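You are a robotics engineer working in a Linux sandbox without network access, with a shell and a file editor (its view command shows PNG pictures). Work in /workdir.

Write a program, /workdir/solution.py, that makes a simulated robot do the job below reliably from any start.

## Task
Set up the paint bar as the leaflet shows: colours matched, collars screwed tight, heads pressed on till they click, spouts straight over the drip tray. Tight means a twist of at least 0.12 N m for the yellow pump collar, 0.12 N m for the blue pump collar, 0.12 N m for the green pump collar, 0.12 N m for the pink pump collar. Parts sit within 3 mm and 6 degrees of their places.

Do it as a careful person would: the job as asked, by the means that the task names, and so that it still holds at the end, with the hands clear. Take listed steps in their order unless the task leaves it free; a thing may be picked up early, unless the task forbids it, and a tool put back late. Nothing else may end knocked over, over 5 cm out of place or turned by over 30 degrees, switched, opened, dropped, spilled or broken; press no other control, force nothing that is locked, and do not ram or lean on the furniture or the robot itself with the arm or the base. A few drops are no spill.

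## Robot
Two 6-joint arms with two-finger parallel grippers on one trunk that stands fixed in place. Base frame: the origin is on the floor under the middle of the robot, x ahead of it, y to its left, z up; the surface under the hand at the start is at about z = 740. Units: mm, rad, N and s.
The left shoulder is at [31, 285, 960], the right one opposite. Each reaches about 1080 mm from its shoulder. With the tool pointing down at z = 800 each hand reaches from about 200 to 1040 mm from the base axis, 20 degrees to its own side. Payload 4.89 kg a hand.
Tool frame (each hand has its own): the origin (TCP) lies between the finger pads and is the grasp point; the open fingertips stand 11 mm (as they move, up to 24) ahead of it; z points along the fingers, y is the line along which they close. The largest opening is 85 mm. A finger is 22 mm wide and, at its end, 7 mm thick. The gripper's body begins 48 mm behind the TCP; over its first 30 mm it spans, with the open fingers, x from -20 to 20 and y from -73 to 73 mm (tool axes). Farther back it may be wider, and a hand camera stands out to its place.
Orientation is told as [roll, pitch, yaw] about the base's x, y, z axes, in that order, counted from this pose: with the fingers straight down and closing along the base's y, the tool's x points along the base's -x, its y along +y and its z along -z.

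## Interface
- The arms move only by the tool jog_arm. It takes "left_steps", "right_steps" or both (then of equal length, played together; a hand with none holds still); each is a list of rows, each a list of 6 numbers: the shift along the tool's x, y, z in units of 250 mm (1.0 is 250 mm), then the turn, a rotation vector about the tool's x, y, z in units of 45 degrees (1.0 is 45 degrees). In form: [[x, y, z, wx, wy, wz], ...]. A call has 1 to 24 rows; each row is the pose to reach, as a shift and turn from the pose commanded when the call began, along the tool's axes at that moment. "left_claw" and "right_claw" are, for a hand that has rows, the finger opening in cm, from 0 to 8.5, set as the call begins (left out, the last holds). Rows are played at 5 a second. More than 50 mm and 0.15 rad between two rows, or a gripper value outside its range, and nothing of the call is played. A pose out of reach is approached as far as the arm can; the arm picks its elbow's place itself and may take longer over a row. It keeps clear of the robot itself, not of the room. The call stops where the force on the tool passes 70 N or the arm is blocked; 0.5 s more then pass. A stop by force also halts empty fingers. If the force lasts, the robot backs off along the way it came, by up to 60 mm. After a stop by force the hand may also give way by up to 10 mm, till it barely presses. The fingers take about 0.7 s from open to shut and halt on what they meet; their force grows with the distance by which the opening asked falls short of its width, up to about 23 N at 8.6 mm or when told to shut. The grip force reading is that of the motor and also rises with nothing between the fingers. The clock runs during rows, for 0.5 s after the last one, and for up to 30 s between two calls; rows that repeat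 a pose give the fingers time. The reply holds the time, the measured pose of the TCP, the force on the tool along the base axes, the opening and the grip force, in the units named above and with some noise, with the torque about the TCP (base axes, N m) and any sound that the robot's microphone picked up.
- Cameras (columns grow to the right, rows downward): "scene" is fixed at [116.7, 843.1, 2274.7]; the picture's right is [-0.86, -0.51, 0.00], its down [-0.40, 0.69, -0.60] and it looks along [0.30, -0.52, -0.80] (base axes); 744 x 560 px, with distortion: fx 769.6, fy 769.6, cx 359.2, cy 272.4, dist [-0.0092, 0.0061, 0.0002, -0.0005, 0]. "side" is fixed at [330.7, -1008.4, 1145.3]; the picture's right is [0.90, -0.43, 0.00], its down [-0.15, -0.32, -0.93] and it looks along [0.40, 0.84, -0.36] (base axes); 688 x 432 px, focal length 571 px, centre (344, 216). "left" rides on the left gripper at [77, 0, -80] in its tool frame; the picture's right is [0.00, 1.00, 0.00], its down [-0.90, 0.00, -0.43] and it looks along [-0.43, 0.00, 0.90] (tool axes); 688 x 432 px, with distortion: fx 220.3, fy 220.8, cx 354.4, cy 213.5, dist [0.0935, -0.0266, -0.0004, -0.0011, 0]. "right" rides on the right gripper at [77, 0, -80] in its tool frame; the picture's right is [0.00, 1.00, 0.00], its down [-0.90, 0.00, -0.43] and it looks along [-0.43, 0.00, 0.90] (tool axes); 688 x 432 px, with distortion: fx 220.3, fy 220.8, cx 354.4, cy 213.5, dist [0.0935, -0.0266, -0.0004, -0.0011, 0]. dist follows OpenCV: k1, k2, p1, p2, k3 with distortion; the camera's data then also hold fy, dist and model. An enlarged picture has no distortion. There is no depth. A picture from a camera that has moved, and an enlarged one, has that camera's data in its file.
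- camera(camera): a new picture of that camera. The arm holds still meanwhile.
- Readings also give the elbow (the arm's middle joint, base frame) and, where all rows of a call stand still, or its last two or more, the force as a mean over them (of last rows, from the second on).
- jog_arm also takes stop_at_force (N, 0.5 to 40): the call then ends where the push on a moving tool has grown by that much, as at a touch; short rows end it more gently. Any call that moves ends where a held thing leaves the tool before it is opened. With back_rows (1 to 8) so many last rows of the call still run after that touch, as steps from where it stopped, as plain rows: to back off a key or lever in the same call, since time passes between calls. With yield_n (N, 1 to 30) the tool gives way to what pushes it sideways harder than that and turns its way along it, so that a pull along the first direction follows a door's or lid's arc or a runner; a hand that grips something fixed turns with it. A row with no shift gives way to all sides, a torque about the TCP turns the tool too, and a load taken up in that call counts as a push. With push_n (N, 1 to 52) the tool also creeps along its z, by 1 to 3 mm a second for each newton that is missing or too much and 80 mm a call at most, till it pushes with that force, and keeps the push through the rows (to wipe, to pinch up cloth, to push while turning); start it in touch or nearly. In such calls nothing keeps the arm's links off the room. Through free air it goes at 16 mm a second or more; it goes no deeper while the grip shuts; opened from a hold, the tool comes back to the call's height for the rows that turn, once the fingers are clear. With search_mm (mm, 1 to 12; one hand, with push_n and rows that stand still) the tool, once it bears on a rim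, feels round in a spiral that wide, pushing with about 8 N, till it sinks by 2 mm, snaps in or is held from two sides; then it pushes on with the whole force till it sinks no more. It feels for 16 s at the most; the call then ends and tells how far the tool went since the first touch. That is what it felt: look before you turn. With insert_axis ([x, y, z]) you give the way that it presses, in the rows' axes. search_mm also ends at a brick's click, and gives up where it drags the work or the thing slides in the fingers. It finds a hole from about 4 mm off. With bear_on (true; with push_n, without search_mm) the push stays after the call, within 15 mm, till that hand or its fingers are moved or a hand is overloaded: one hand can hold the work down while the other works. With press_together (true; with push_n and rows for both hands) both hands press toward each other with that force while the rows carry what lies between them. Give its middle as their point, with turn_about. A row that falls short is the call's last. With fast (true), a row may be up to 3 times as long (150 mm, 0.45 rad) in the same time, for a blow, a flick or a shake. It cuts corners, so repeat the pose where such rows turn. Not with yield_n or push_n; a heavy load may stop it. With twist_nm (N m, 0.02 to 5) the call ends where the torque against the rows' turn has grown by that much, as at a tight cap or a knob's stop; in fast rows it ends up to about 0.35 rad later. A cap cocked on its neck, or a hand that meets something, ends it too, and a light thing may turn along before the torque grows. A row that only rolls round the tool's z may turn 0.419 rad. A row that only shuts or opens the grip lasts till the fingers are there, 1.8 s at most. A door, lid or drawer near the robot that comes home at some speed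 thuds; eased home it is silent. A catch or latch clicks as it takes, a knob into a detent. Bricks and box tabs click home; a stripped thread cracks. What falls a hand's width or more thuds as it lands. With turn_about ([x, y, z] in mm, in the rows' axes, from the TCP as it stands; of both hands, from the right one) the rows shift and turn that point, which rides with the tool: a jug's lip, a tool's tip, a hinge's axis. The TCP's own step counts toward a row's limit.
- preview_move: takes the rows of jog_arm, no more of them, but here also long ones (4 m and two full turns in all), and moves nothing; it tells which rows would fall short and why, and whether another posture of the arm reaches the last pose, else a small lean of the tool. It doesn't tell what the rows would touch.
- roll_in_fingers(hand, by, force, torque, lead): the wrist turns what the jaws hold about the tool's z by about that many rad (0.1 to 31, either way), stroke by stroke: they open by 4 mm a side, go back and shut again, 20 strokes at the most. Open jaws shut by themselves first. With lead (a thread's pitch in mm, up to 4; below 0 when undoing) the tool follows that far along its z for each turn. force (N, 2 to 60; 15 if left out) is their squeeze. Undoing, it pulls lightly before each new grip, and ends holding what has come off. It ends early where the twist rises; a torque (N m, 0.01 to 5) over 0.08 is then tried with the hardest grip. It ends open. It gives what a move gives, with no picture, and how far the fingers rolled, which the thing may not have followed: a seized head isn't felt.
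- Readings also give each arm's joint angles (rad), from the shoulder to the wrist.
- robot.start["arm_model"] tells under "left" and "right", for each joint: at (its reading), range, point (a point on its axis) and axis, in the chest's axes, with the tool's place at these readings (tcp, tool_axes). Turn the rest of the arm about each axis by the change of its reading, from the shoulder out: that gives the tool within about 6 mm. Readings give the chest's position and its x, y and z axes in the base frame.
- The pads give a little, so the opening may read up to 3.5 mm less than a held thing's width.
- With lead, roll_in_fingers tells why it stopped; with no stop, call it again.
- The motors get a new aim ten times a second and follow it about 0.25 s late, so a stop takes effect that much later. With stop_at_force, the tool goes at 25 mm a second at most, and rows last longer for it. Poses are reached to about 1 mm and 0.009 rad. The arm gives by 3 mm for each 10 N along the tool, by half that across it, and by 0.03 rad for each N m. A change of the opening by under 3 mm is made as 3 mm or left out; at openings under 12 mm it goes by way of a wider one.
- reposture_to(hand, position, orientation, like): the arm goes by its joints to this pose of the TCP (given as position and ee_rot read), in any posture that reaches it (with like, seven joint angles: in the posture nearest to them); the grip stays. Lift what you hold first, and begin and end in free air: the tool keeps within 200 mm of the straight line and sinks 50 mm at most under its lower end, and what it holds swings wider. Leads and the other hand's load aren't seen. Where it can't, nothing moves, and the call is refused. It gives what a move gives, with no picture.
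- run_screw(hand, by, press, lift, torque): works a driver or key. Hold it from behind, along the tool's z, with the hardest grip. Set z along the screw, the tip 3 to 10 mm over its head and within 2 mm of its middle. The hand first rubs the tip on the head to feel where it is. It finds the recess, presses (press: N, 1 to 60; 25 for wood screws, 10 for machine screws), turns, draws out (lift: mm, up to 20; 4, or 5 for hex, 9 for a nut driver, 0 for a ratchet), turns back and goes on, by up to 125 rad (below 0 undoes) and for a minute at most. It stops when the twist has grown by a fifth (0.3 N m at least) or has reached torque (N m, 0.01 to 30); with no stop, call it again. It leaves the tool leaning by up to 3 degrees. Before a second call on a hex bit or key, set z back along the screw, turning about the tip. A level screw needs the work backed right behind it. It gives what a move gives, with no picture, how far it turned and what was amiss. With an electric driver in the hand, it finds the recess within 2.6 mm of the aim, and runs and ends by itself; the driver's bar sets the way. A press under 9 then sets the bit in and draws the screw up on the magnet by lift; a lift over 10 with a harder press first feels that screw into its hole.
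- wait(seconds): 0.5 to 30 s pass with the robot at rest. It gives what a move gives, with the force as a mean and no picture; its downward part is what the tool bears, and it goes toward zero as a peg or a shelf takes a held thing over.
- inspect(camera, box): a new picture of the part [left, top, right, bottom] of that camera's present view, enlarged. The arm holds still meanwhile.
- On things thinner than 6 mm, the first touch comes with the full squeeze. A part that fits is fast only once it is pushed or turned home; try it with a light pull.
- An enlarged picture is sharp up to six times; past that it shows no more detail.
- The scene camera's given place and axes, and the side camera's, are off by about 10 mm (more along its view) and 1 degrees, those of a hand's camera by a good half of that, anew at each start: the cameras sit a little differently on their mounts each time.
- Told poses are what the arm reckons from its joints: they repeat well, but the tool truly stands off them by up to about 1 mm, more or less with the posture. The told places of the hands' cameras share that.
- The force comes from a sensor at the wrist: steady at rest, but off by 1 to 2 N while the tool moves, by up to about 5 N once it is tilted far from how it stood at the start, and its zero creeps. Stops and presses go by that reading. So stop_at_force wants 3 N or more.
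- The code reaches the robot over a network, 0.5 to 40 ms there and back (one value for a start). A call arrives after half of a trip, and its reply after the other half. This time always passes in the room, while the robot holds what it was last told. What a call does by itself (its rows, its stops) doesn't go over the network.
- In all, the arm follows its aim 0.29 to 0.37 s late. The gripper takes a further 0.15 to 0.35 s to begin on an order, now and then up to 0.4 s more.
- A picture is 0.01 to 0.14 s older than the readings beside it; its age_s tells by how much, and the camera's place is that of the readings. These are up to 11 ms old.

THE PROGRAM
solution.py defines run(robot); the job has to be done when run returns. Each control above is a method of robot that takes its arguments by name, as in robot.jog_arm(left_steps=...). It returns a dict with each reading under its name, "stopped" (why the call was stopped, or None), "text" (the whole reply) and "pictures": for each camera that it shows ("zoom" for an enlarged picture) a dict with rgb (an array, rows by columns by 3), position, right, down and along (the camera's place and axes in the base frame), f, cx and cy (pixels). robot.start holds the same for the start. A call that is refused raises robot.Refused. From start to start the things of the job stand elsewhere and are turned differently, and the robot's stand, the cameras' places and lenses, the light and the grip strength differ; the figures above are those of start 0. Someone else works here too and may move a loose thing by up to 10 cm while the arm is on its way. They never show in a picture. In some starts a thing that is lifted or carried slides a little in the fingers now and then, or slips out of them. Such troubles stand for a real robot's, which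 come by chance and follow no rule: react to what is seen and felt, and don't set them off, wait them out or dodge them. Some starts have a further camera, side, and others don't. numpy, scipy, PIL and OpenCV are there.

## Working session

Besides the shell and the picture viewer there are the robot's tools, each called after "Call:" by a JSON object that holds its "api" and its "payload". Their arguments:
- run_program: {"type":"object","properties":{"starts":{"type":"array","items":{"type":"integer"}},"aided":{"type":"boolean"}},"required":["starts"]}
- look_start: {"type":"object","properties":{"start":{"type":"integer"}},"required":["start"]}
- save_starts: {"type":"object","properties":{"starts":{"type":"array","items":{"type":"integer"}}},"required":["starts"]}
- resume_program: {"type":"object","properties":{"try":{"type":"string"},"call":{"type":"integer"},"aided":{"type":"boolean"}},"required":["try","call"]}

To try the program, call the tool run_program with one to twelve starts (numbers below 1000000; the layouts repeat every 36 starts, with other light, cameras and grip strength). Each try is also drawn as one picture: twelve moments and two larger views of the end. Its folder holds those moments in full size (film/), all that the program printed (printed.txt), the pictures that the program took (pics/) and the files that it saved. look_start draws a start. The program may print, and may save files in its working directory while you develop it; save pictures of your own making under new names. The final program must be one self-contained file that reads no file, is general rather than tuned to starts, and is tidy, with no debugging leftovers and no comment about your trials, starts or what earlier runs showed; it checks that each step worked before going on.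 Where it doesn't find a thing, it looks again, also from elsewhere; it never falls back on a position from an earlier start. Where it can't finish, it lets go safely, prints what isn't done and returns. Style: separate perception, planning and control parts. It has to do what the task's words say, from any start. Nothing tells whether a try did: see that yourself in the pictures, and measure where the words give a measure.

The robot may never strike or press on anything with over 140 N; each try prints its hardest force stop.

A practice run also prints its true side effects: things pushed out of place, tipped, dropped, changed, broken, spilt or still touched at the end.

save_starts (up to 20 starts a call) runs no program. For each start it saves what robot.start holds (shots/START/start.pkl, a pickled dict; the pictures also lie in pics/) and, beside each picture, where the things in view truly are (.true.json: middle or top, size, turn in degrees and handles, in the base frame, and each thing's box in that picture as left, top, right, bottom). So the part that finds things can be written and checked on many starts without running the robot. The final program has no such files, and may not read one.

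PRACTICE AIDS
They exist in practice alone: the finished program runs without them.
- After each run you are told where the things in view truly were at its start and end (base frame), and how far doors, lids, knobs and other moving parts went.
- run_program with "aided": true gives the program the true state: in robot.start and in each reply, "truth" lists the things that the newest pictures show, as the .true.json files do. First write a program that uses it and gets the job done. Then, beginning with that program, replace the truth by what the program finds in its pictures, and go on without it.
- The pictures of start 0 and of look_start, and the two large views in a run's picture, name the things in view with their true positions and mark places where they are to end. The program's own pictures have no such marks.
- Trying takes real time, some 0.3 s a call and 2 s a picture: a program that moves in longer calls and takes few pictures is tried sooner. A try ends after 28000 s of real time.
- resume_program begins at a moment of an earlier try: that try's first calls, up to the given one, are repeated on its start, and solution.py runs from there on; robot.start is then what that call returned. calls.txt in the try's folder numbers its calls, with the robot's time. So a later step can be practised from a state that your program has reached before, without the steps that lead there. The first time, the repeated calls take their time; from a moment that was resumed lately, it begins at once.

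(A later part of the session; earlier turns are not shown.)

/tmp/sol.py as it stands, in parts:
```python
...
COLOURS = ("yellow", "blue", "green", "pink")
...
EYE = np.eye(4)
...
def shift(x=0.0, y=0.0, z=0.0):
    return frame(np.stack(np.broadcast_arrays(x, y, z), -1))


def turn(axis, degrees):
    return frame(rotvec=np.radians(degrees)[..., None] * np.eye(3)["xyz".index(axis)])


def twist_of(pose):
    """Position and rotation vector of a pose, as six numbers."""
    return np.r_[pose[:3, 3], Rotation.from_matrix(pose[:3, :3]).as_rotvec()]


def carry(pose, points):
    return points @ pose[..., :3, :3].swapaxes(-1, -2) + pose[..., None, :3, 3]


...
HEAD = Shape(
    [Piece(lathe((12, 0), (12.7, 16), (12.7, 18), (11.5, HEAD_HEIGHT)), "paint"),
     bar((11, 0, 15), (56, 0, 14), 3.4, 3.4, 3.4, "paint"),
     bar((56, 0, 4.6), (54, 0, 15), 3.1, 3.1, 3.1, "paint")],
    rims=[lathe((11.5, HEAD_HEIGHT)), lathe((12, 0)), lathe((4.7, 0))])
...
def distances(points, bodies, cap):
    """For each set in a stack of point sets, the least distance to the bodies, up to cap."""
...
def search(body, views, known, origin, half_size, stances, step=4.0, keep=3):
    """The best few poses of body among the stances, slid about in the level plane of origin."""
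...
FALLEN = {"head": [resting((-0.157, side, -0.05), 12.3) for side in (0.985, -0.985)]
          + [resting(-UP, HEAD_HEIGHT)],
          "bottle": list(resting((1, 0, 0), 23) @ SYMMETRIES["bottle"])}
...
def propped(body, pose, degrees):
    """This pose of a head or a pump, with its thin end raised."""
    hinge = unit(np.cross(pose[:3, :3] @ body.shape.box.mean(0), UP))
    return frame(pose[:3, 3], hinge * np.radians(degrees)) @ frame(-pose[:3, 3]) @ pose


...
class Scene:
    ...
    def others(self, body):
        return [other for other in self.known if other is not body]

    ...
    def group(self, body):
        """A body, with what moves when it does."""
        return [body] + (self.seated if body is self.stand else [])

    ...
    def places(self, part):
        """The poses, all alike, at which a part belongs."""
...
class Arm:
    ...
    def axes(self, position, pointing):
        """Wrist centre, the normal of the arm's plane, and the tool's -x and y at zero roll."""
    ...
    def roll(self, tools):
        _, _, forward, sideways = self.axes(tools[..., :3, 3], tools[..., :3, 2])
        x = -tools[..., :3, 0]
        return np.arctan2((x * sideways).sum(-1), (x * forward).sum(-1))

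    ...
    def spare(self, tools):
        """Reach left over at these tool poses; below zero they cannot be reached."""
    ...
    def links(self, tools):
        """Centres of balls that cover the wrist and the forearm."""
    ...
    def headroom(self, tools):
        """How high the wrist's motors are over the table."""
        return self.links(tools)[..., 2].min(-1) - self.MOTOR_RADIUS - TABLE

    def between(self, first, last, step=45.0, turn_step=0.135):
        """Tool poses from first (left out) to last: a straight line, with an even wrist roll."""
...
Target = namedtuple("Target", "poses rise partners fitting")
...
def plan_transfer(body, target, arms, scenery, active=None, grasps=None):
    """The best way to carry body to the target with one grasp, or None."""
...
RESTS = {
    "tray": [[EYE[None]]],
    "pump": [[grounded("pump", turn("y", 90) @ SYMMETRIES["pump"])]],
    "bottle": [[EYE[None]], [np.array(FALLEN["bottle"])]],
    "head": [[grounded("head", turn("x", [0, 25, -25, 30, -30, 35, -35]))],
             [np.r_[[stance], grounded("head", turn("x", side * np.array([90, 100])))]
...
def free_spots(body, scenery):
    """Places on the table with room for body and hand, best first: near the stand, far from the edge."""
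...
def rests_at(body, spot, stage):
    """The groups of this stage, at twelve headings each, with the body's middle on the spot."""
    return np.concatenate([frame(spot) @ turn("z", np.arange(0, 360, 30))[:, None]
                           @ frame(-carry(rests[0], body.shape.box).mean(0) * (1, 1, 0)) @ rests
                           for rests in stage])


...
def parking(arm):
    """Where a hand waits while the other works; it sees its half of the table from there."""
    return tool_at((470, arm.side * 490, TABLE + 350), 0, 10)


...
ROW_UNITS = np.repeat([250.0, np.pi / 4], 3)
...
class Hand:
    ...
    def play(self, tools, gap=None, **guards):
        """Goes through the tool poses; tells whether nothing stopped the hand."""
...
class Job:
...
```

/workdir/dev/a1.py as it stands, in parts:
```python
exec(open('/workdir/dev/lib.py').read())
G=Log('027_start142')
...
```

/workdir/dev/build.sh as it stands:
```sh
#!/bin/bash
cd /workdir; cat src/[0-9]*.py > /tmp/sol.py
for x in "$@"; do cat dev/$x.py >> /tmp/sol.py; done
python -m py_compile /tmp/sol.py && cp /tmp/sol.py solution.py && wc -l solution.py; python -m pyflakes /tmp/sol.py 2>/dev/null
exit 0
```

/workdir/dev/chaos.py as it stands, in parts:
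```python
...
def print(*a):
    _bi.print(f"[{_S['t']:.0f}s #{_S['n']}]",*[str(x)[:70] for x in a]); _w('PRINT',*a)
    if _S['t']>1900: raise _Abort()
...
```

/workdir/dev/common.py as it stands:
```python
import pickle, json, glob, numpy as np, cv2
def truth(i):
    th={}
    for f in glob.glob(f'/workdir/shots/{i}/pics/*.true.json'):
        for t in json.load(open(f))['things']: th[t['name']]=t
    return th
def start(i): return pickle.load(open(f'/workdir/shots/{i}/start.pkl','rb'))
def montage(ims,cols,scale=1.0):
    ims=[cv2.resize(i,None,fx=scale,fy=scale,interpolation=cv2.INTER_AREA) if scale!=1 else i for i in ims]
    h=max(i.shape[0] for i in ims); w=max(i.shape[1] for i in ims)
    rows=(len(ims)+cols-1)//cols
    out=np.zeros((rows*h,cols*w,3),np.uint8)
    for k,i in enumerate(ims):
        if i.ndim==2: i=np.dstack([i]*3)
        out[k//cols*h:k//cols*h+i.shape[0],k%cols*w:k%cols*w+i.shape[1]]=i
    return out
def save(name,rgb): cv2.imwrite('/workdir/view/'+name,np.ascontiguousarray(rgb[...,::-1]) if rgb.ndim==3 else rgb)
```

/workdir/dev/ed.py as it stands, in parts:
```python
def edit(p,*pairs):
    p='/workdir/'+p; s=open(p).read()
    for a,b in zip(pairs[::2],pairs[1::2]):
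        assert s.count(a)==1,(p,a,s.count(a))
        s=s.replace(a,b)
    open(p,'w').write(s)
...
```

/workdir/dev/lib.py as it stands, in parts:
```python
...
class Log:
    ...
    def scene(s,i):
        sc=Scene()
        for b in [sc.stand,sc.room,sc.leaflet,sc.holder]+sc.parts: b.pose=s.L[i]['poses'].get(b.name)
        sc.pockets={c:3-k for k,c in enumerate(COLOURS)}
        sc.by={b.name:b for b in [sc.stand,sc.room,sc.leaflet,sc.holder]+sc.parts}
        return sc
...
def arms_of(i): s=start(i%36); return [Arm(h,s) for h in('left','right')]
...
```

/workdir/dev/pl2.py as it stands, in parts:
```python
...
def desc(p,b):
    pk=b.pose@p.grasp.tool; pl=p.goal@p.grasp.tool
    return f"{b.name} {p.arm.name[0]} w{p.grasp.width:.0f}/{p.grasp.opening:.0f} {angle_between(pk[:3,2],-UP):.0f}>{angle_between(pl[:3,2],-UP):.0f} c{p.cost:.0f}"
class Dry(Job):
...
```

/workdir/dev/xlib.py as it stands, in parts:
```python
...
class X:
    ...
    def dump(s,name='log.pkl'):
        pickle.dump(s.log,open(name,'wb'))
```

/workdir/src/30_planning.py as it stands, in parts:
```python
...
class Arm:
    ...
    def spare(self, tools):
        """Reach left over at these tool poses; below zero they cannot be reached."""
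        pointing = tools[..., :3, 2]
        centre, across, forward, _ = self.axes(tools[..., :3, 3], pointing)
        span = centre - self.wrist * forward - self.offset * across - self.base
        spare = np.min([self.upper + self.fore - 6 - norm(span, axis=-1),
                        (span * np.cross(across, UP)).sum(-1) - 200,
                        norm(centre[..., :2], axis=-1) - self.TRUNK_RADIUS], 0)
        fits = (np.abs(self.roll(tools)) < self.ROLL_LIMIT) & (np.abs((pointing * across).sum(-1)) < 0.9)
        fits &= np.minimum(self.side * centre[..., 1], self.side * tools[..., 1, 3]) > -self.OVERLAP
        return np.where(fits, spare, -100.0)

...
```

```bash
cd /workdir && cat > dev/a2.py <<'E'
exec(open('/workdir/dev/lib.py').read())
import collections,re
O=pickle.load(open('/workdir/runs/029_start0/prev.pkl','rb')); A=dict(zip(('left','right'),arms_of(0)))
print(collections.Counter(re.sub(r'[\d.]+','N',o[3])[:200] for o in O).most_common(12))
for name,tool,route,txt in O:
    if 'every row' in txt: continue
    a=A[name]; c=a.axes(tool[:3,3],tool[:3,2])[0]; L=a.links(tool)
    print(name,tool[:3,3].round(),'centre',c.round(),'r %.0f'%norm(c[:2]),'minlink r %.0f'%norm(L[:,:2],axis=1).min(),'spare %.0f'%a.spare(tool),len(route),txt[:150].replace('\n',' '))
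E
python dev/a2.py | head -70
```

```text
[('every row is in reach', 945), ('right hand would fall short: row N (row N: joint N at its end (N is at the shoulder); short by N mm and N rad; another posture of the arm reaches the last pose)', 14), ('left hand would fall short: row N, N (row N: joint N at its end (N is at the shoulder); short by N mm and N rad; another posture of the arm reaches the last pose)', 11), ('left hand would fall short: row N (row N: joint N at its end (N is at the shoulder); short by N mm and N rad; another posture of the arm reaches the last pose)', 10), ('right hand would fall short: row N, N (row N: joint N at its end (N is at the shoulder); short by N mm and N rad; another posture of the arm reaches the last pose)', 7), ('left hand would fall short: row N, N, N (row N: joint N at its end (N is at the shoulder); short by N mm and N rad; another posture of the arm reaches the last pose)', 4), ("left hand would fall short: row N (row N: the arm would meet the robot's body; short by N mm and N rad; no clear posture reaches the last pose from here; it does with the tool turned by [-N, N, -N] ra", 2), ('right hand would fall short: row N, N, N (row N: joint N at its end (N is at the shoulder); short by N mm and N rad; another posture of the arm reaches the last pose)', 2), ("left hand would fall short: row N, N (row N: the arm would meet the robot's body; short by N mm and N rad; no clear posture reaches the last pose from here; it does with the tool turned by [-N, -N, -N", 1), ('left hand would fall short: row N, N, N, N (row N: joint N at its end (N is at the shoulder); short by N mm and N rad; another posture of the arm reaches the last pose)', 1), ('left hand would fall short: row N (row N: the arm would meet the other arm; short by N mm and N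 rad; no clear posture reaches the last pose from here; it does with the tool turned by [-N, N, -N] rad a', 1), ("right hand would fall short: row N (row N: the arm would meet the robot's body; short by N mm and N rad; another posture of the arm reaches the last pose)", 1)]
left [609. -67. 834.] centre [ 461. -214.  958.] r 508 minlink r 353 spare 173 8 left hand would fall short: row 7, 8 (row 7: the arm would meet the robot's body; short by 7.0 mm and 0.017 rad; no clear posture reaches the last pos
left [349. -10. 799.] centre [ 380. -193.  954.] r 426 minlink r 317 spare 176 9 left hand would fall short: row 9 (row 9: joint 6 at its end (1 is at the shoulder); short by 8.0 mm and 1.169 rad; another posture of the arm reaches
left [369. -60. 874.] centre [ 456. -255.  988.] r 523 minlink r 348 spare 79 12 left hand would fall short: row 10, 11, 12 (row 10: joint 6 at its end (1 is at the shoulder); short by 9.0 mm and 0.89 rad; another posture of the ar
left [ 321. -252.  815.] centre [ 281. -248. 1053.] r 375 minlink r 257 spare 125 10 left hand would fall short: row 8, 9, 10 (row 8: joint 6 at its end (1 is at the shoulder); short by 13.0 mm and 0.785 rad; another posture of the arm
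left [ 417. -249.  915.] centre [ 405. -255. 1157.] r 478 minlink r 306 spare 136 9 left hand would fall short: row 9 (row 9: joint 6 at its end (1 is at the shoulder); short by 8.0 mm and 0.89 rad; another posture of the arm reaches 
left [363. -27. 856.] centre [ 363. -192. 1033.] r 411 minlink r 305 spare 161 9 left hand would fall short: row 8, 9 (row 8: joint 6 at its end (1 is at the shoulder); short by 14.0 mm and 1.047 rad; another posture of the arm rea
left [428. -94. 994.] centre [ 466.  -61. 1231.] r 470 minlink r 369 spare 220 9 left hand would fall short: row 9 (row 9: joint 6 at its end (1 is at the shoulder); short by 5.0 mm and 0.663 rad; another posture of the arm reaches
left [ 327. -114.  825.] centre [ 448. -262.  973.] r 519 minlink r 341 spare 93 10 left hand would fall short: row 10 (row 10: joint 6 at its end (1 is at the shoulder); short by 7.0 mm and 1.082 rad; another posture of the arm reach
left [364.  63. 827.] centre [ 402.   22. 1063.] r 403 minlink r 331 spare 153 9 left hand would fall short: row 8, 9 (row 8: joint 6 at its end (1 is at the shoulder); short by 9.0 mm and 0.698 rad; another posture of the arm reac
left [403. -35. 848.] centre [365. 153. 995.] r 396 minlink r 343 spare 101 9 left hand would fall short: row 9 (row 9: joint 6 at its end (1 is at the shoulder); short by 3.0 mm and 0.384 rad; another posture of the arm reaches
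left [477. -74. 920.] centre [ 541.  -87. 1153.] r 548 minlink r 391 spare 183 9 left hand would fall short: row 8, 9 (row 8: joint 6 at its end (1 is at the shoulder); short by 10.0 mm and 0.611 rad; another posture of the arm rea
left [373. -31. 846.] centre [ 370.  -66. 1086.] r 376 minlink r 299 spare 126 9 left hand would fall short: row 9 (row 9: joint 6 at its end (1 is at the shoulder); short by 6.0 mm and 0.768 rad; another posture of the arm reaches
left [ 380. -141.  768.] centre [ 169. -186.  878.] r 252 minlink r 166 spare 2 9 left hand would fall short: row 9 (row 9: the arm would meet the robot's body; short by 14.0 mm and 0.035 rad; no clear posture reaches the last pose 
left [432. -28. 949.] centre [ 426. -252. 1042.] r 494 minlink r 329 spare 86 10 left hand would fall short: row 9, 10 (row 9: joint 6 at its end (1 is at the shoulder); short by 12.0 mm and 1.047 rad; another posture of the arm re
left [483. -39. 767.] centre [ 383. -141.  962.] r 408 minlink r 323 spare 158 10 left hand would fall short: row 9, 10 (row 9: joint 6 at its end (1 is at the shoulder); short by 6.0 mm and 0.489 rad; another posture of the arm rea
left [ 474. -154.  853.] centre [ 363. -218. 1058.] r 423 minlink r 299 spare 173 10 left hand would fall short: row 8, 9, 10 (row 8: joint 6 at its end (1 is at the shoulder); short by 11.0 mm and 0.785 rad; another posture of the arm
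left [476. 225. 798.] centre [498. 429. 925.] r 657 minlink r 555 spare 135 9 left hand would fall short: row 9 (row 9: joint 6 at its end (1 is at the shoulder); short by 2.0 mm and 0.471 rad; another posture of the arm reaches
left [424. -81. 968.] centre [ 266.   16. 1124.] r 267 minlink r 230 spare 17 9 left hand would fall short: row 9 (row 9: joint 6 at its end (1 is at the shoulder); short by 4.0 mm and 0.576 rad; another posture of the arm reaches
left [307. -36. 926.] centre [ 203. -198. 1072.] r 284 minlink r 209 spare 34 12 left hand would fall short: row 9, 10, 11, 12 (row 9: joint 6 at its end (1 is at the shoulder); short by 8.0 mm and 0.785 rad; another posture of the
left [ 358. -221.  960.] centre [ 380.    1. 1054.] r 380 minlink r 333 spare 130 10 left hand would fall short: row 9, 10 (row 9: joint 6 at its end (1 is at the shoulder); short by 9.0 mm and 0.559 rad; another posture of the arm rea
left [ 343. -203.  788.] centre [ 217. -249.  990.] r 331 minlink r 229 spare 81 9 left hand would fall short: row 9 (row 9: the arm would meet the other arm; short by 39.0 mm and 0.07 rad; no clear posture reaches the last pose from
left [352. 111. 930.] centre [ 316.  -81. 1073.] r 327 minlink r 268 spare 77 10 left hand would fall short: row 9, 10 (row 9: joint 6 at its end (1 is at the shoulder); short by 7.0 mm and 0.768 rad; another posture of the arm rea
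left [ 404. -187.  768.] centre [ 353. -233. 1000.] r 423 minlink r 295 spare 173 10 left hand would fall short: row 8, 9, 10 (row 8: joint 6 at its end (1 is at the shoulder); short by 13.0 mm and 0.803 rad; another posture of the arm
left [ 577. -145.  853.] centre [ 450. -184. 1055.] r 486 minlink r 347 spare 197 10 left hand would fall short: row 9, 10 (row 9: joint 6 at its end (1 is at the shoulder); short by 8.0 mm and 0.593 rad; another posture of the arm rea
left [ 333. -215.  789.] centre [ 369. -193. 1028.] r 416 minlink r 309 spare 166 9 left hand would fall short: row 9 (row 9: joint 6 at its end (1 is at the shoulder); short by 9.0 mm and 0.995 rad; another posture of the arm reaches
left [ 317. -174.  861.] centre [ 207. -160. 1077.] r 262 minlink r 179 spare 12 9 left hand would fall short: row 8, 9 (row 8: joint 6 at its end (1 is at the shoulder); short by 15.0 mm and 0.942 rad; another posture of the arm rea
left [ 333. -246.  886.] centre [ 333. -247. 1128.] r 415 minlink r 279 spare 165 10 left hand would fall short: row 9, 10 (row 9: joint 6 at its end (1 is at the shoulder); short by 13.0 mm and 0.873 rad; another posture of the arm re
left [447. 141. 766.] centre [262.  22. 868.] r 263 minlink r 217 spare 13 6 left hand would fall short: row 6 (row 6: the arm would meet the robot's body; short by 22.0 mm and 0.07 rad; no clear posture reaches the last pose f
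left [517. -67. 912.] centre [ 439. -137. 1130.] r 460 minlink r 345 spare 210 9 left hand would fall short: row 8, 9 (row 8: joint 6 at its end (1 is at the shoulder); short by 7.0 mm and 0.524 rad; another posture of the arm reac
left [387. 106. 904.] centre [ 456.   84. 1135.] r 464 minlink r 390 spare 206 8 left hand would fall short: row 8 (row 8: joint 6 at its end (1 is at the shoulder); short by 4.0 mm and 0.576 rad; another posture of the arm reaches
right [538. 135. 889.] centre [ 581.  235. 1105.] r 627 minlink r 398 spare 52 9 right hand would fall short: row 9 (row 9: joint 6 at its end (1 is at the shoulder); short by 6.0 mm and 0.785 rad; another posture of the arm reache
right [406. -37. 980.] centre [ 358.  -52. 1217.] r 362 minlink r 298 spare 112 8 right hand would fall short: row 8 (row 8: joint 6 at its end (1 is at the shoulder); short by 5.0 mm and 0.593 rad; another posture of the arm reache
right [485.  71. 939.] centre [ 320.  -45. 1073.] r 323 minlink r 288 spare 73 9 right hand would fall short: row 8, 9 (row 8: joint 6 at its end (1 is at the shoulder); short by 8.0 mm and 0.524 rad; another posture of the arm rea
right [383. -42. 881.] centre [ 383.  -42. 1123.] r 385 minlink r 315 spare 135 9 right hand would fall short: row 8, 9 (row 8: joint 6 at its end (1 is at the shoulder); short by 7.0 mm and 0.593 rad; another posture of the arm rea
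right [544. 131. 948.] centre [ 328.  167. 1052.] r 368 minlink r 301 spare 118 10 right hand would fall short: row 10 (row 10: the arm would meet the robot's body; short by 33.0 mm and 5.777 rad; another posture of the arm reaches t
right [472. 168. 793.] centre [ 467.  172. 1035.] r 498 minlink r 355 spare 200 9 right hand would fall short: row 9 (row 9: joint 6 at its end (1 is at the shoulder); short by 7.0 mm and 0.873 rad; another posture of the arm reache
right [482. 108. 961.] centre [ 521.  220. 1172.] r 565 minlink r 364 spare 76 10 right hand would fall short: row 8, 9, 10 (row 8: joint 6 at its end (1 is at the shoulder); short by 11.0 mm and 0.855 rad; another posture of the ar
right [ 560. -103.  937.] centre [ 635.    0. 1143.] r 635 minlink r 447 spare 157 9 right hand would fall short: row 8, 9 (row 8: joint 6 at its end (1 is at the shoulder); short by 7.0 mm and 0.593 rad; another posture of the arm rea
right [336. 175. 938.] centre [ 155.  266. 1069.] r 308 minlink r 193 spare 58 8 right hand would fall short: row 7, 8 (row 7: the arm would meet the other arm; short by 9.0 mm and 0.035 rad; no clear posture reaches the last pose 
right [555.  28. 922.] centre [ 573.   91. 1155.] r 580 minlink r 403 spare 160 9 right hand would fall short: row 8, 9 (row 8: joint 6 at its end (1 is at the shoulder); short by 9.0 mm and 0.663 rad; another posture of the arm rea
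right [324. 201. 780.] centre [287.  92. 993.] r 302 minlink r 234 spare 52 9 right hand would fall short: row 9 (row 9: joint 6 at its end (1 is at the shoulder); short by 7.0 mm and 0.785 rad; another posture of the arm reache
right [455.  23. 782.] centre [329. 190. 904.] r 380 minlink r 297 spare 130 10 right hand would fall short: row 8, 9, 10 (row 8: joint 6 at its end (1 is at the shoulder); short by 8.0 mm and 0.611 rad; another posture of the arm
right [417. 268. 793.] centre [526. 116. 948.] r 538 minlink r 405 spare 213 10 right hand would fall short: row 10 (row 10: joint 6 at its end (1 is at the shoulder); short by 5.0 mm and 0.454 rad; another posture of the arm reac
right [401. -46. 946.] centre [ 419.   67. 1160.] r 424 minlink r 349 spare 174 9 right hand would fall short: row 9 (row 9: joint 6 at its end (1 is at the shoulder); short by 6.0 mm and 0.785 rad; another posture of the arm reache
right [464. -14. 961.] centre [ 318.   20. 1151.] r 318 minlink r 256 spare 68 8 right hand would fall short: row 8 (row 8: joint 6 at its end (1 is at the shoulder); short by 5.0 mm and 0.646 rad; another posture of the arm reache
right [498.  76. 994.] centre [ 316.  102. 1151.] r 332 minlink r 264 spare 82 9 right hand would fall short: row 9 (row 9: joint 6 at its end (1 is at the shoulder); short by 5.0 mm and 0.646 rad; another posture of the arm reache
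right [476. -14. 998.] centre [ 360.   62. 1196.] r 365 minlink r 289 spare 115 9 right hand would fall short: row 9 (row 9: joint 6 at its end (1 is at the shoulder); short by 4.0 mm and 0.611 rad; another posture of the arm reache
right [407. 236. 894.] centre [ 381.   62. 1061.] r 386 minlink r 325 spare 136 9 right hand would fall short: row 9 (row 9: joint 6 at its end (1 is at the shoulder); short by 7.0 mm and 0.75 rad; another posture of the arm reaches
right [ 489. -185.  801.] centre [640. -20. 894.] r 640 minlink r 499 spare 160 9 right hand would fall short: row 9 (row 9: joint 6 at its end (1 is at the shoulder); short by 4.0 mm and 0.838 rad; another posture of the arm reache
right [505. -14. 807.] centre [ 417.    1. 1032.] r 417 minlink r 343 spare 167 9 right hand would fall short: row 9 (row 9: joint 6 at its end (1 is at the shoulder); short by 4.0 mm and 0.471 rad; another posture of the arm reache
right [558. 178. 775.] centre [395. 233. 946.] r 459 minlink r 325 spare 183 9 right hand would fall short: row 8, 9 (row 8: joint 6 at its end (1 is at the shoulder); short by 12.0 mm and 0.698 rad; another posture of the arm re
right [399.  86. 957.] centre [ 385.  168. 1184.] r 420 minlink r 318 spare 170 9 right hand would fall short: row 9 (row 9: joint 6 at its end (1 is at the shoulder); short by 6.0 mm and 0.855 rad; another posture of the arm reache
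right [ 333. -207.  783.] centre [358. -60. 975.] r 363 minlink r 305 spare 113 9 right hand would fall short: row 9 (row 9: joint 6 at its end (1 is at the shoulder); short by 4.0 mm and 0.698 rad; another posture of the arm reache
right [351. 181. 952.] centre [ 359.  171. 1194.] r 398 minlink r 309 spare 148 9 right hand would fall short: row 8, 9 (row 8: joint 6 at its end (1 is at the shoulder); short by 13.0 mm and 0.785 rad; another posture of the arm re
right [509.   6. 817.] centre [599. 177. 962.] r 625 minlink r 430 spare 76 10 right hand would fall short: row 9, 10 (row 9: joint 6 at its end (1 is at the shoulder); short by 9.0 mm and 0.768 rad; another posture of the arm re
```

```bash
cd /workdir && cat > dev/prev.py <<'E'

def run(robot):
    import pickle
    job=Job(robot); rng=np.random.default_rng(2); out=[]
    for hand in job.hands: hand.play(hand.arm.between(hand.aim, parking(hand.arm)))
    for hand in job.hands:
        arm=hand.arm; n=0
        while n<1500:
            pos=np.array([rng.uniform(330,750),arm.side*rng.uniform(-280,250),rng.uniform(765,960)])
            lean=np.radians(rng.uniform(0,75)); az=rng.uniform(0,2*np.pi)
            tool=arm.tool(pos,np.array([np.sin(lean)*np.cos(az),np.sin(lean)*np.sin(az),-np.cos(lean)]),np.array(rng.uniform(-2.8,2.8)))
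            if arm.spare(tool)<0 or arm.headroom(tool)<0: continue
            c=arm.axes(tool[:3,3],tool[:3,2])[0]
            if arm.side*c[1]>-120 and norm(c[:2])>380: continue
            route=arm.between(hand.aim,tool,100,0.5)
            rows=np.array([twist_of(inv(hand.aim)@t) for t in route])
            if norm(np.diff(rows[:,3:],axis=0),axis=1).max()>1 or arm.spare(route).min()<0: continue
            n+=1
            try: r=robot.preview_move(**{f"{hand.name}_steps":(rows/ROW_UNITS).tolist()}); txt=r['text']
            except robot.Refused as e: txt='REFUSED '+str(e)
            out.append((hand.name,tool,route,txt))
    pickle.dump(out,open('prev.pkl','wb'))
E
dev/build.sh prev
```

```text
2231 solution.py
```

Call:
{"api": "run_program", "payload": {"starts": [0], "aided": true}}

```text
start 0: the program ran to its end; ended at 52 s after 3002 calls; force stops 0; side effects: none; picture: runs/030_start0/film.png
truly, at the start (base frame, mm): drip tray middle [916.0, 260.0, 750.0], turned 158.0 degrees; square yellow bottle middle [686.0, 373.0, 789.0], turned 140.0 degrees; square blue bottle middle [536.0, 6.0, 789.0], turned 24.0 degrees; square green bottle middle [584.0, 188.0, 789.0], turned 142.0 degrees; square pink bottle middle [497.0, 175.0, 789.0], turned -153.0 degrees; yellow pump collar middle [830.0, -557.0, 756.0], turned 59.0 degrees; yellow pump head middle [637.0, -582.0, 750.0], turned -6.0 degrees; blue pump collar middle [872.0, -55.0, 756.0], turned 105.0 degrees; blue pump head middle [547.0, -279.0, 750.0], turned 91.0 degrees; green pump collar middle [751.0, -423.0, 756.0], turned -52.0 degrees; green pump head middle [643.0, -270.0, 750.0], turned -83.0 degrees; pink pump collar middle [494.0, -341.0, 756.0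], turned 169.0 degrees; pink pump head middle [901.0, -411.0, 750.0], turned 174.0 degrees; pump holder middle [772.0, -364.0, 780.0], turned -71.0 degrees; paint bar stand middle [709.0, -40.0, 758.0], turned -90.0 degrees
truly, at the end (base frame, mm): drip tray middle [916.0, 260.0, 750.0], turned 158.0 degrees; square yellow bottle middle [686.0, 373.0, 789.0], turned 140.0 degrees; square blue bottle middle [536.0, 6.0, 789.0], turned 24.0 degrees; square green bottle middle [584.0, 188.0, 789.0], turned 142.0 degrees; square pink bottle middle [497.0, 175.0, 789.0], turned -153.0 degrees; yellow pump collar middle [830.0, -557.0, 756.0], turned 59.0 degrees; yellow pump head middle [637.0, -582.0, 750.0], turned -6.0 degrees; blue pump collar middle [872.0, -55.0, 756.0], turned 105.0 degrees; blue pump head middle [547.0, -279.0, 750.0], turned 91.0 degrees; green pump collar middle [751.0, -423.0, 756.0], turned -52.0 degrees; green pump head middle [643.0, -270.0, 750.0], turned -83.0 degrees; pink pump collar middle [494.0, -341.0, 756.0], turned 169.0 degrees; pink pump head middle [901.0, -411.0, 750.0], turned 174.0 degrees
```

```bash
cd /workdir && cat > dev/a2.py <<'E'
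exec(open('/workdir/dev/lib.py').read())
import collections,re
O=pickle.load(open('/workdir/runs/030_start0/prev.pkl','rb')); A=dict(zip(('left','right'),arms_of(0)))
kind=lambda t:'ok' if 'every row' in t else 'body' if 'body' in t else 'other' if 'other arm' in t else 'joint' if 'joint' in t else t[:100]
print(collections.Counter((o[0],kind(o[3])) for o in O))
rows=[]
for name,tool,route,txt in O:
    a=A[name]; c,ac,fw,sw=a.axes(tool[:3,3],tool[:3,2]); L=a.links(tool)
    last=str(len(route)) in txt.split('(')[0]
    rows.append((a.side,kind(txt),last,*tool[:3,3],*c,*L[5],np.degrees(np.arctan2(-ac[0],ac[1])),np.degrees(np.arcsin(tool[:3,2]@ac)),np.degrees(a.roll(tool))))
    if kind(txt) in('body','other','joint') and len(sys.argv)>1: print(name,kind(txt),last,tool[:3,3].round(),'centre',c.round(),'motor',L[5].round(),'az %.0f side %.0f roll %.0f'%rows[-1][-3:],re.search(r'short by [\d.]+ mm',txt).group(0), 'clear' if 'no clear' in txt else 'alt')
pickle.dump(rows,open('/tmp/rows.pkl','wb'))
im=np.full((700,1400,3),255,np.uint8)
for r in sorted(rows,key=lambda r:r[1]!='ok'):
    col={'ok':(190,190,190),'body':(255,0,0),'other':(0,0,255)}.get(r[1],(0,160,0))
    x0=0 if r[0]>0 else 700
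    cv2.circle(im,(int(x0+350-r[7]*r[0]*0.9),int(690-r[6]*.9)),3,col,-1 if r[2] or r[1]=='ok' else 1)
save('a2.png',im)
E
python dev/a2.py v | head -90
```

```text
Counter({('left', 'ok'): 1485, ('right', 'ok'): 1483, ('left', 'body'): 11, ('right', 'body'): 10, ('right', 'other'): 7, ('left', 'other'): 4})
left other True [ 376. -105.  779.] centre [ 230. -247.  910.] motor [ 313. -108.  955.] az -64 side 53 roll -37 short by 39.0 mm clear
left other True [ 393. -245.  784.] centre [ 188. -252.  914.] motor [ 279. -120.  866.] az -68 side 53 roll 37 short by 20.0 mm clear
left body True [569. -67. 866.] centre [ 445. -251.  962.] motor [ 494. -101. 1017.] az -50 side 62 roll 81 short by 64.0 mm clear
left body True [645. -58. 843.] centre [ 517. -236.  945.] motor [546. -76. 979.] az -46 side 63 roll -112 short by 42.0 mm clear
left body True [ 600. -119.  894.] centre [ 413. -228. 1003.] motor [457. -70. 974.] az -51 side 62 roll -128 short by 29.0 mm clear
left other True [374. -55. 871.] centre [ 214. -201.  977.] motor [ 296.  -65. 1027.] az -64 side 60 roll 91 short by 16.0 mm clear
left other True [ 346. -165.  787.] centre [ 198. -219.  971.] motor [280. -73. 965.] az -66 side 40 roll 155 short by 37.0 mm clear
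left body True [515.  24. 766.] centre [337. -96. 878.] motor [373.  65. 855.] az -49 side 61 roll -111 short by 41.0 mm clear
left body True [520. -37. 880.] centre [296. -97. 951.] motor [364.  34. 872.] az -52 side 61 roll -119 short by 4.0 mm clear
left body True [641. -31. 775.] centre [ 469. -148.  899.] motor [492.  14. 865.] az -43 side 57 roll -106 short by 4.0 mm clear
left body True [ 589. -191.  948.] centre [ 386. -268. 1056.] motor [ 444. -118. 1010.] az -54 side 60 roll -99 short by 23.0 mm clear
left body True [523.  73. 918.] centre [ 332.  -34. 1022.] motor [364. 122. 971.] az -44 side 60 roll -116 short by 20.0 mm clear
left body True [ 469. -139.  818.] centre [ 289. -251.  935.] motor [356. -98. 942.] az -60 side 61 roll -104 short by 49.0 mm clear
left body True [ 416. -107.  804.] centre [ 248. -255.  897.] motor [ 330. -118.  949.] az -63 side 63 roll 82 short by 92.0 mm clear
left body True [ 642. -145.  794.] centre [ 453. -237.  913.] motor [495. -81. 873.] az -49 side 57 roll 50 short by 16.0 mm clear
right body True [395.  34. 924.] centre [ 223.  173. 1023.] motor [ 298.   29. 1063.] az 62 side -64 roll 88 short by 12.0 mm clear
right body True [596. 174. 828.] centre [402. 269. 937.] motor [454. 114. 904.] az 54 side -61 roll -84 short by 14.0 mm clear
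right body True [556. -44. 838.] centre [440. 143. 939.] motor [470. -15. 983.] az 45 side -62 roll -87 short by 49.0 mm clear
right other True [390. 260. 860.] centre [ 212.  251. 1025.] motor [298. 115. 981.] az 66 side -41 roll -114 short by 35.0 mm clear
right body True [ 525. -208.  814.] centre [363. -61. 919.] motor [ 362. -222.  873.] az 33 side -61 roll 135 short by 5.0 mm clear
right other True [345. 107. 775.] centre [214. 237. 932.] motor [297.  96. 969.] az 65 side -46 roll -46 short by 41.0 mm clear
right body True [452.  -9. 803.] centre [260.  88. 915.] motor [313. -69. 886.] az 54 side -61 roll -49 short by 32.0 mm clear
right other True [439. 245. 908.] centre [ 221.  269. 1010.] motor [309. 138. 955.] az 66 side -60 roll -5 short by 12.0 mm clear
right other True [398. 249. 779.] centre [253. 256. 973.] motor [329. 110. 943.] az 63 side -33 roll -140 short by 8.0 mm clear
right body True [542.  52. 875.] centre [361. 155. 999.] motor [403.  -5. 971.] az 50 side -58 roll 113 short by 18.0 mm clear
right body True [521. 125. 847.] centre [291. 162. 911.] motor [371.  42. 827.] az 56 side -61 roll -76 short by 3.0 mm clear
right body True [625.  94. 805.] centre [470. 231. 931.] motor [502.  66. 929.] az 48 side -59 roll -71 short by 43.0 mm clear
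right body True [597. -19. 894.] centre [ 477.  158. 1007.] motor [ 499.   -5. 1036.] az 43 side -61 roll -81 short by 19.0 mm clear
right other True [409. 165. 868.] centre [ 224.  210. 1017.] motor [301.  64. 990.] az 64 side -50 roll -75 short by 8.0 mm clear
right other True [413. 266. 778.] centre [202. 264. 896.] motor [294. 137. 837.] az 67 side -53 roll 60 short by 28.0 mm clear
right body True [431. -78. 873.] centre [314.  96. 993.] motor [ 360.  -58. 1037.] az 50 side -57 roll -66 short by 12.0 mm clear
right other True [408.  93. 802.] centre [248. 241. 910.] motor [327. 101. 957.] az 63 side -60 roll -93 short by 9.0 mm clear
```

View /workdir/view/a2.png

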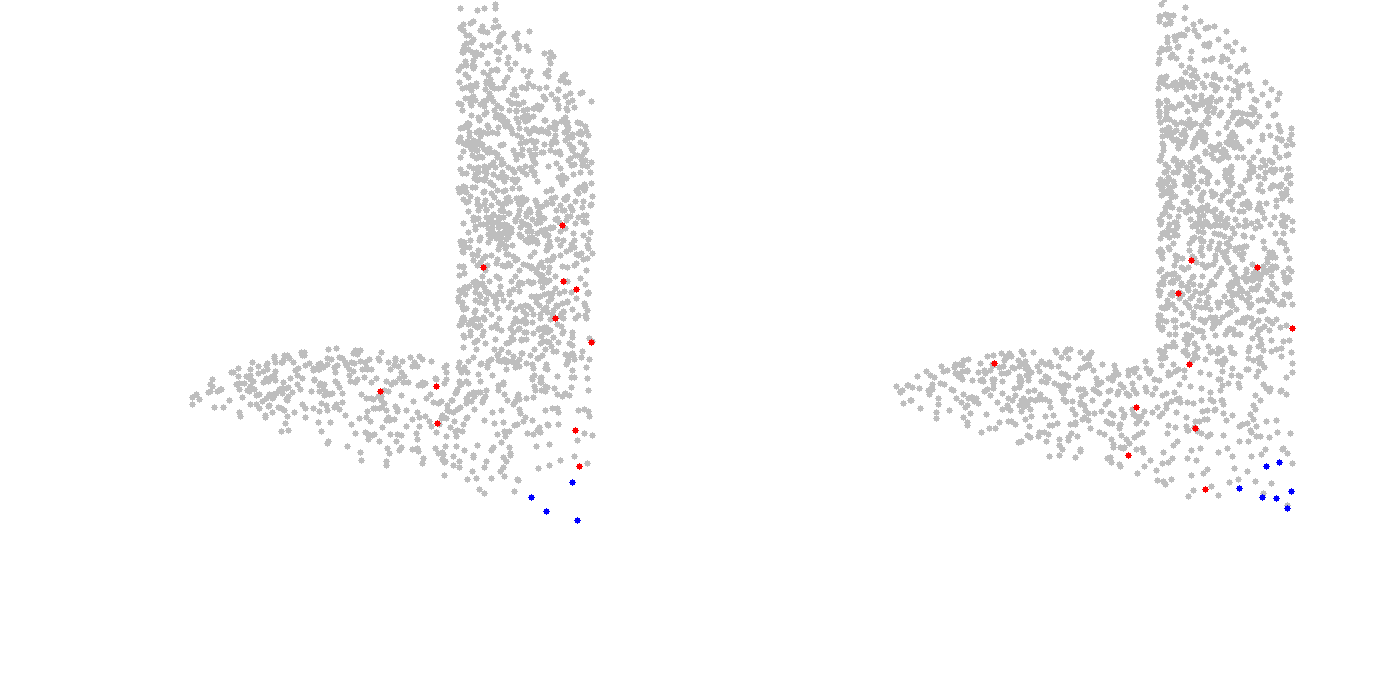

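```bash
cd /workdir && cat dev/ed.py && python - <<'E'
exec(open('dev/ed.py').read())
edit(L,'''                        norm(centre[..., :2], axis=-1) - self.TRUNK_RADIUS], 0)
        fits = (np.abs(self.roll(tools)) < self.ROLL_LIMIT) & (np.abs((pointing * across).sum(-1)) < 0.9)
''','''                        norm(centre[..., :2], axis=-1) - self.TRUNK_RADIUS,
                        norm(centre[..., :2] - self.base[:2] * (1, -1), axis=-1) - self.TRUNK_RADIUS], 0)
        toward_forearm = self.side * (pointing * across).sum(-1)
        fits = (np.abs(self.roll(tools)) < self.ROLL_LIMIT) & (toward_forearm > -0.9) & (toward_forearm < 0.82)
''')
E
cat > dev/a3.py <<'E'
exec(open('/workdir/dev/lib.py').read())
import collections
O=pickle.load(open('/workdir/runs/030_start0/prev.pkl','rb')); A=dict(zip(('left','right'),arms_of(0)))
print(collections.Counter(('every row' in o[3], bool(A[o[0]].spare(o[1])>0)) for o in O))
E
python dev/a3.py; cat dev/pl2.py
```

```text
def edit(p,*pairs):
    p='/workdir/'+p; s=open(p).read()
    for a,b in zip(pairs[::2],pairs[1::2]):
        assert s.count(a)==1,(p,a,s.count(a))
        s=s.replace(a,b)
    open(p,'w').write(s)
def between(p,a,b,new):
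    """replace from the start of a up to (not including) b"""
    p='/workdir/'+p; s=open(p).read(); assert s.count(a)==1,(a,s.count(a))
    i=s.index(a); j=s.index(b,i+len(a)) if b else len(s)
    open(p,'w').write(s[:i]+new+s[j:])
M,P,L,C,J='src/10_models.py','src/20_perception.py','src/30_planning.py','src/40_control.py','src/50_job.py'
Counter({(True, True): 2875, (True, False): 93, (False, False): 30, (False, True): 2})
# kinematic run of the whole job on true layouts
exec(open('/workdir/dev/lib.py').read())
class FH:
    def __init__(s,arm): s.arm=arm; s.name=arm.name; s.aim=s.tool=parking(arm); s.gap=85
    def play(s,tools,gap=None,**k): s.aim=s.tool=tools[-1]; s.gap=s.gap if gap is None else gap; return True
    def go(s,tool,*a,**k):
        if s.arm.spare(tool)<-6: OUT.append('REACH')
        s.aim=s.tool=tool; return True
    def grip(s,g): s.gap=g
    def sweep(s,*a,**k): return True
def desc(p,b):
    pk=b.pose@p.grasp.tool; pl=p.goal@p.grasp.tool
    return f"{b.name} {p.arm.name[0]} w{p.grasp.width:.0f}/{p.grasp.opening:.0f} {angle_between(pk[:3,2],-UP):.0f}>{angle_between(pl[:3,2],-UP):.0f} c{p.cost:.0f}"
class Dry(Job):
    def __init__(s,i,edit=None):
        s.arms=arms_of(i); s.hands=[FH(a) for a in s.arms]; s.scene=sc=Scene(); s.hand=s.load=None; s.missing=set(); s.fastened=set(); s.straightened=set()
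        s.effort=dict.fromkeys(sc.parts+[sc.holder],0.); B=true_scene(i); sc.pockets={c:3-k for k,c in enumerate(COLOURS)}; s.holder_home=None
        for b in [sc.stand,sc.room,sc.leaflet,sc.holder]+sc.parts:
            if b.name in B: sc.put(b,B[b.name].pose)
            else: OUT.append('no '+b.name); s.missing.add(b)
    def survey(s): pass
    def inspect(s): pass
    def look_for(s,b):
        if b.pose is None: raise Lost('lost '+b.name)
        s.missing.discard(b)
    def take(s,b,p):
        s.use(p.arm); s.travel(b.pose@p.grasp.tool@BACKING[-1],p.grasp.opening); s.hand.go(b.pose@p.grasp.tool); s.hand.gap=p.grasp.width
        if p.grasp.opening in (43,27) and p.cost>8: OUT.append('spout '+desc(p,b))
        s.load=Load(b,p.grasp,inv(p.grasp.tool))
    def check_grip(s): pass
    def check_seat(s,b): pass
    def check_load(s,p): pass
    def recover(s,b): s.load=None
    def lay_down(s,pose):
        s.travel(s.hand.arm.within_reach(shift(z=50)@pose@inv(s.load.held),0)); s.hand.go(pose@inv(s.load.held)); b=s.load.body; s.let_go()
        if b.kind=='head':
            yaw=np.degrees(np.arctan2(pose[1,0],pose[0,0])); base=shift(*pose[:2,3],TABLE)@turn('z',yaw)
            side=FALLEN['head'][int(pose[2,1]<0)]; yaw-=np.degrees(np.arctan2(side[1,0],side[0,0]))
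            b.pose=base if pose[2,2]>.7 else shift(*pose[:2,3],TABLE)@turn('z',yaw)@side if pose[2,2]>-.7 else pose; OUT[-1]+=' t%.0f'%angle_between(pose[:3,2],UP)
    def slide_holder(s,p):
        h=s.scene.holder; P0=h.pose; OUT.append('slide '+desc(p,h)+str(twist_of(p.goal)[[0,1,5]]-twist_of(P0)[[0,1,5]])); s.pick(h,p); s.hand.go(shift(z=-3)@s.hand.aim); s.let_go()
        for b in s.scene.parts:
            if distances(b.pose[None,:3,3]*(1,1,0)+UP*(TABLE+4),[h.at(P0)],1)[0]<0: b.pose=h.pose@inv(P0)@b.pose
    def relay(s,b,p,l=()): OUT.append('relay '+'BRUSH '*bool(l)+desc(p,b)); Job.relay(s,b,p,l)
    def seat(s,b,p):
        if p.cost>11: OUT.append(desc(p,b))
        s.pick(b,p); s.travel(shift(z=s.target(b).rise)@p.goal@p.grasp.tool); s.hand.go(p.goal@p.grasp.tool); s.let_go(); s.scene.note_seating(b)
        if b.kind=='head': s.fastened.add(b); plan_press(b,s.arms,s.scene.known)
    def screw(s,b):
        st=plan_stroke(b,s.arms,s.scene.known,s.active)
        if not st: raise Lost('NOSTROKE')
        if st.span<300: OUT.append(f'stroke {b.colour} {st.span}/{angle_between(st.grip[:3,2],-UP):.0f}')
        h=s.use(st.arm); g=turn('z',st.start)@st.grip
        s.travel(h.arm.within_reach(frame(b.pose[:3,3])@g@shift(z=-45),1),48); b.pose=s.scene.nearest_place(b); h.go(frame(b.pose[:3,3])@g); h.gap=43; s.back_off(); s.fastened.add(b)
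_pr=print
def print(*a): OUT.append('!'+str(a[0]))
if __name__=='__main__':
  for i in map(int,sys.argv[1:]) if sys.argv[1:] else range(36):
    OUT=[]; t0=time.time(); j=Dry(i); j.run(); j.return_holder(); j.park()
    _pr(i,f'{time.time()-t0:.0f}s','; '.join(OUT),*['UNDONE '+p.name for p in j.scene.parts if not j.done(p)],flush=True)
```

```bash
cd /workdir && cat > dev/pl5.py <<'E'
# heads fallen into the tray: is there a pick?
exec(open('/workdir/dev/pl2.py').read().split("_pr=print")[0])
OUT=[]
def case(seed):
    rng=np.random.default_rng(seed); j=Dry(int(rng.choice([0,1,3,9,29,31]))); sc=j.scene
    col=COLOURS[rng.integers(4)]
    for p in sc.parts:
        if p.kind!='head' or p.colour!=col and rng.uniform()<.6: p.pose=sc.places(p)[0]; sc.seated.append(p)
    h=sc.heads[col]; T=sc.tray.pose
    for _ in range(200):
        k=rng.integers(4); st=([EYE]+FALLEN['head'])[k]; yaw=rng.choice([90,270])+rng.normal()*rng.choice([12,50])
        base=T@shift(rng.uniform(-8,8),rng.uniform(-125,125),2)@turn('z',yaw)@st
        for up in range(0,50,3):
            P=propped(h,base,up); sk=carry(P,HEAD.skin); P=shift(z=T[2,3]+2.2-sk[:,2].min())@P
            if distances(carry(P,HEAD.skin)[None],sc.others(h),2)[0]>0: h.pose=P; return j,h,(['up','side','side','over'][k],round(yaw%180),up,sum(p.kind=='head' for p in sc.seated))
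if __name__=='__main__':
  for seed in map(int,sys.argv[1:]) if sys.argv[1:] else range(40):
    j,h,d=case(seed); t0=time.time()
    spot=free_spots(h,j.scene.known)[0]
    poses=np.concatenate([rests_at(h,spot,s).reshape(-1,4,4) for s in RESTS['head']])
    p=plan_transfer(h,Target(poses,40,(),False),j.arms,j.scene.known)
    print(seed,d,(inv(j.scene.stand.pose)@h.pose)[:3,3].round(),p and desc(p,h),'%.1fs'%(time.time()-t0),flush=True)
E
python dev/pl5.py
```

```text
0 ('up', 108, 12, 3) [-32.  11.  14.] green head r w71/82 25>22 c13 1.0s
1 ('up', 95, 0, 1) [-38.  12.  11.] None 1.3s
2 ('up', 139, 12, 2) [-42. -17.  14.] blue head r w7/15 3>15 c13 0.8s
3 ('up', 79, 0, 2) [-42.  59.  11.] None 1.1s
4 ('over', 102, 0, 2) [-36. -17.  31.] None 0.7s
5 ('over', 95, 0, 2) [ -43. -113.   31.] None 0.7s
6 ('side', 93, 0, 3) [ -30. -123.   24.] None 1.0s
7 ('up', 40, 27, 1) [-31.  74.  17.] green head l w7/19 31>15 c10 0.7s
8 ('side', 57, 27, 1) [-40.  23.  23.] blue head l w7/15 41>30 c28 0.8s
9 ('up', 100, 0, 1) [-39.  51.  11.] pink head l w71/82 12>12 c13 1.3s
10 ('over', 92, 0, 2) [-31. -19.  31.] pink head r w71/82 35>55 c19 0.2s
11 ('side', 64, 24, 2) [-42. 112.  23.] None 0.9s
12 ('side', 89, 0, 2) [-29.  37.  24.] None 1.0s
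13 ('up', 109, 9, 1) [-44. 103.  13.] pink head l w71/82 9>0 c7 0.5s
14 ('side', 105, 21, 1) [-33.  -8.  23.] pink head r w7/19 26>35 c17 0.7s
15 ('side', 60, 27, 2) [-31.  14.  23.] green head l w7/15 27>35 c17 0.6s
16 ('up', 85, 0, 3) [ -30. -114.   11.] green head r w71/82 22>22 c13 1.3s
17 ('up', 91, 0, 3) [ -32. -121.   11.] None 1.1s
18 ('over', 136, 27, 2) [-35.  -6.  35.] None 0.5s
19 ('over', 52, 21, 2) [-37. -23.  35.] None 0.7s
20 ('up', 84, 0, 3) [-28.  49.  11.] None 1.0s
21 ('over', 109, 15, 1) [-41. -79.  34.] pink head l w71/82 38>55 c20 0.2s
22 ('up', 71, 15, 2) [ -31. -112.   14.] blue head r w7/19 33>30 c13 1.0s
23 ('up', 64, 9, 2) [-41.  54.  13.] green head l w71/82 24>22 c12 1.0s
24 ('over', 34, 36, 3) [-38. 111.  35.] blue head l w7/15 34>52 c32 0.7s
25 ('up', 101, 0, 3) [-32. -95.  11.] None 1.4s
26 ('over', 69, 21, 2) [-41.  14.  35.] blue head r w71/82 40>55 c22 0.3s
27 ('up', 67, 9, 3) [-41.  90.  13.] green head l w71/82 15>12 c12 1.0s
28 ('up', 101, 0, 1) [-29.   8.  11.] None 1.4s
29 ('up', 91, 0, 3) [-31. -20.  11.] yellow head l w71/82 32>32 c13 1.0s
30 ('up', 118, 12, 3) [-42. -25.  14.] yellow head l w7/15 40>33 c17 1.3s
31 ('up', 111, 9, 2) [-28.  51.  13.] pink head r w7/15 31>30 c17 1.3s
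32 ('side', 179, 3, 3) [-33.  83.  24.] yellow head l w20/34 16>10 c18 0.5s
33 ('over', 103, 0, 2) [ -31. -120.   31.] None 0.6s
34 ('up', 88, 0, 1) [-30.   5.  11.] yellow head r w7/15 30>30 c18 1.3s
35 ('up', 90, 0, 1) [-30.  78.  11.] None 1.2s
36 ('over', 97, 0, 2) [-30. -63.  31.] None 0.7s
37 ('side', 116, 21, 1) [-43. -79.  23.] None 0.9s
38 ('up', 134, 21, 1) [-36. -15.  15.] blue head l w7/19 26>15 c11 0.7s
39 ('over', 107, 0, 3) [-40. 110.  31.] None 0.6s
```

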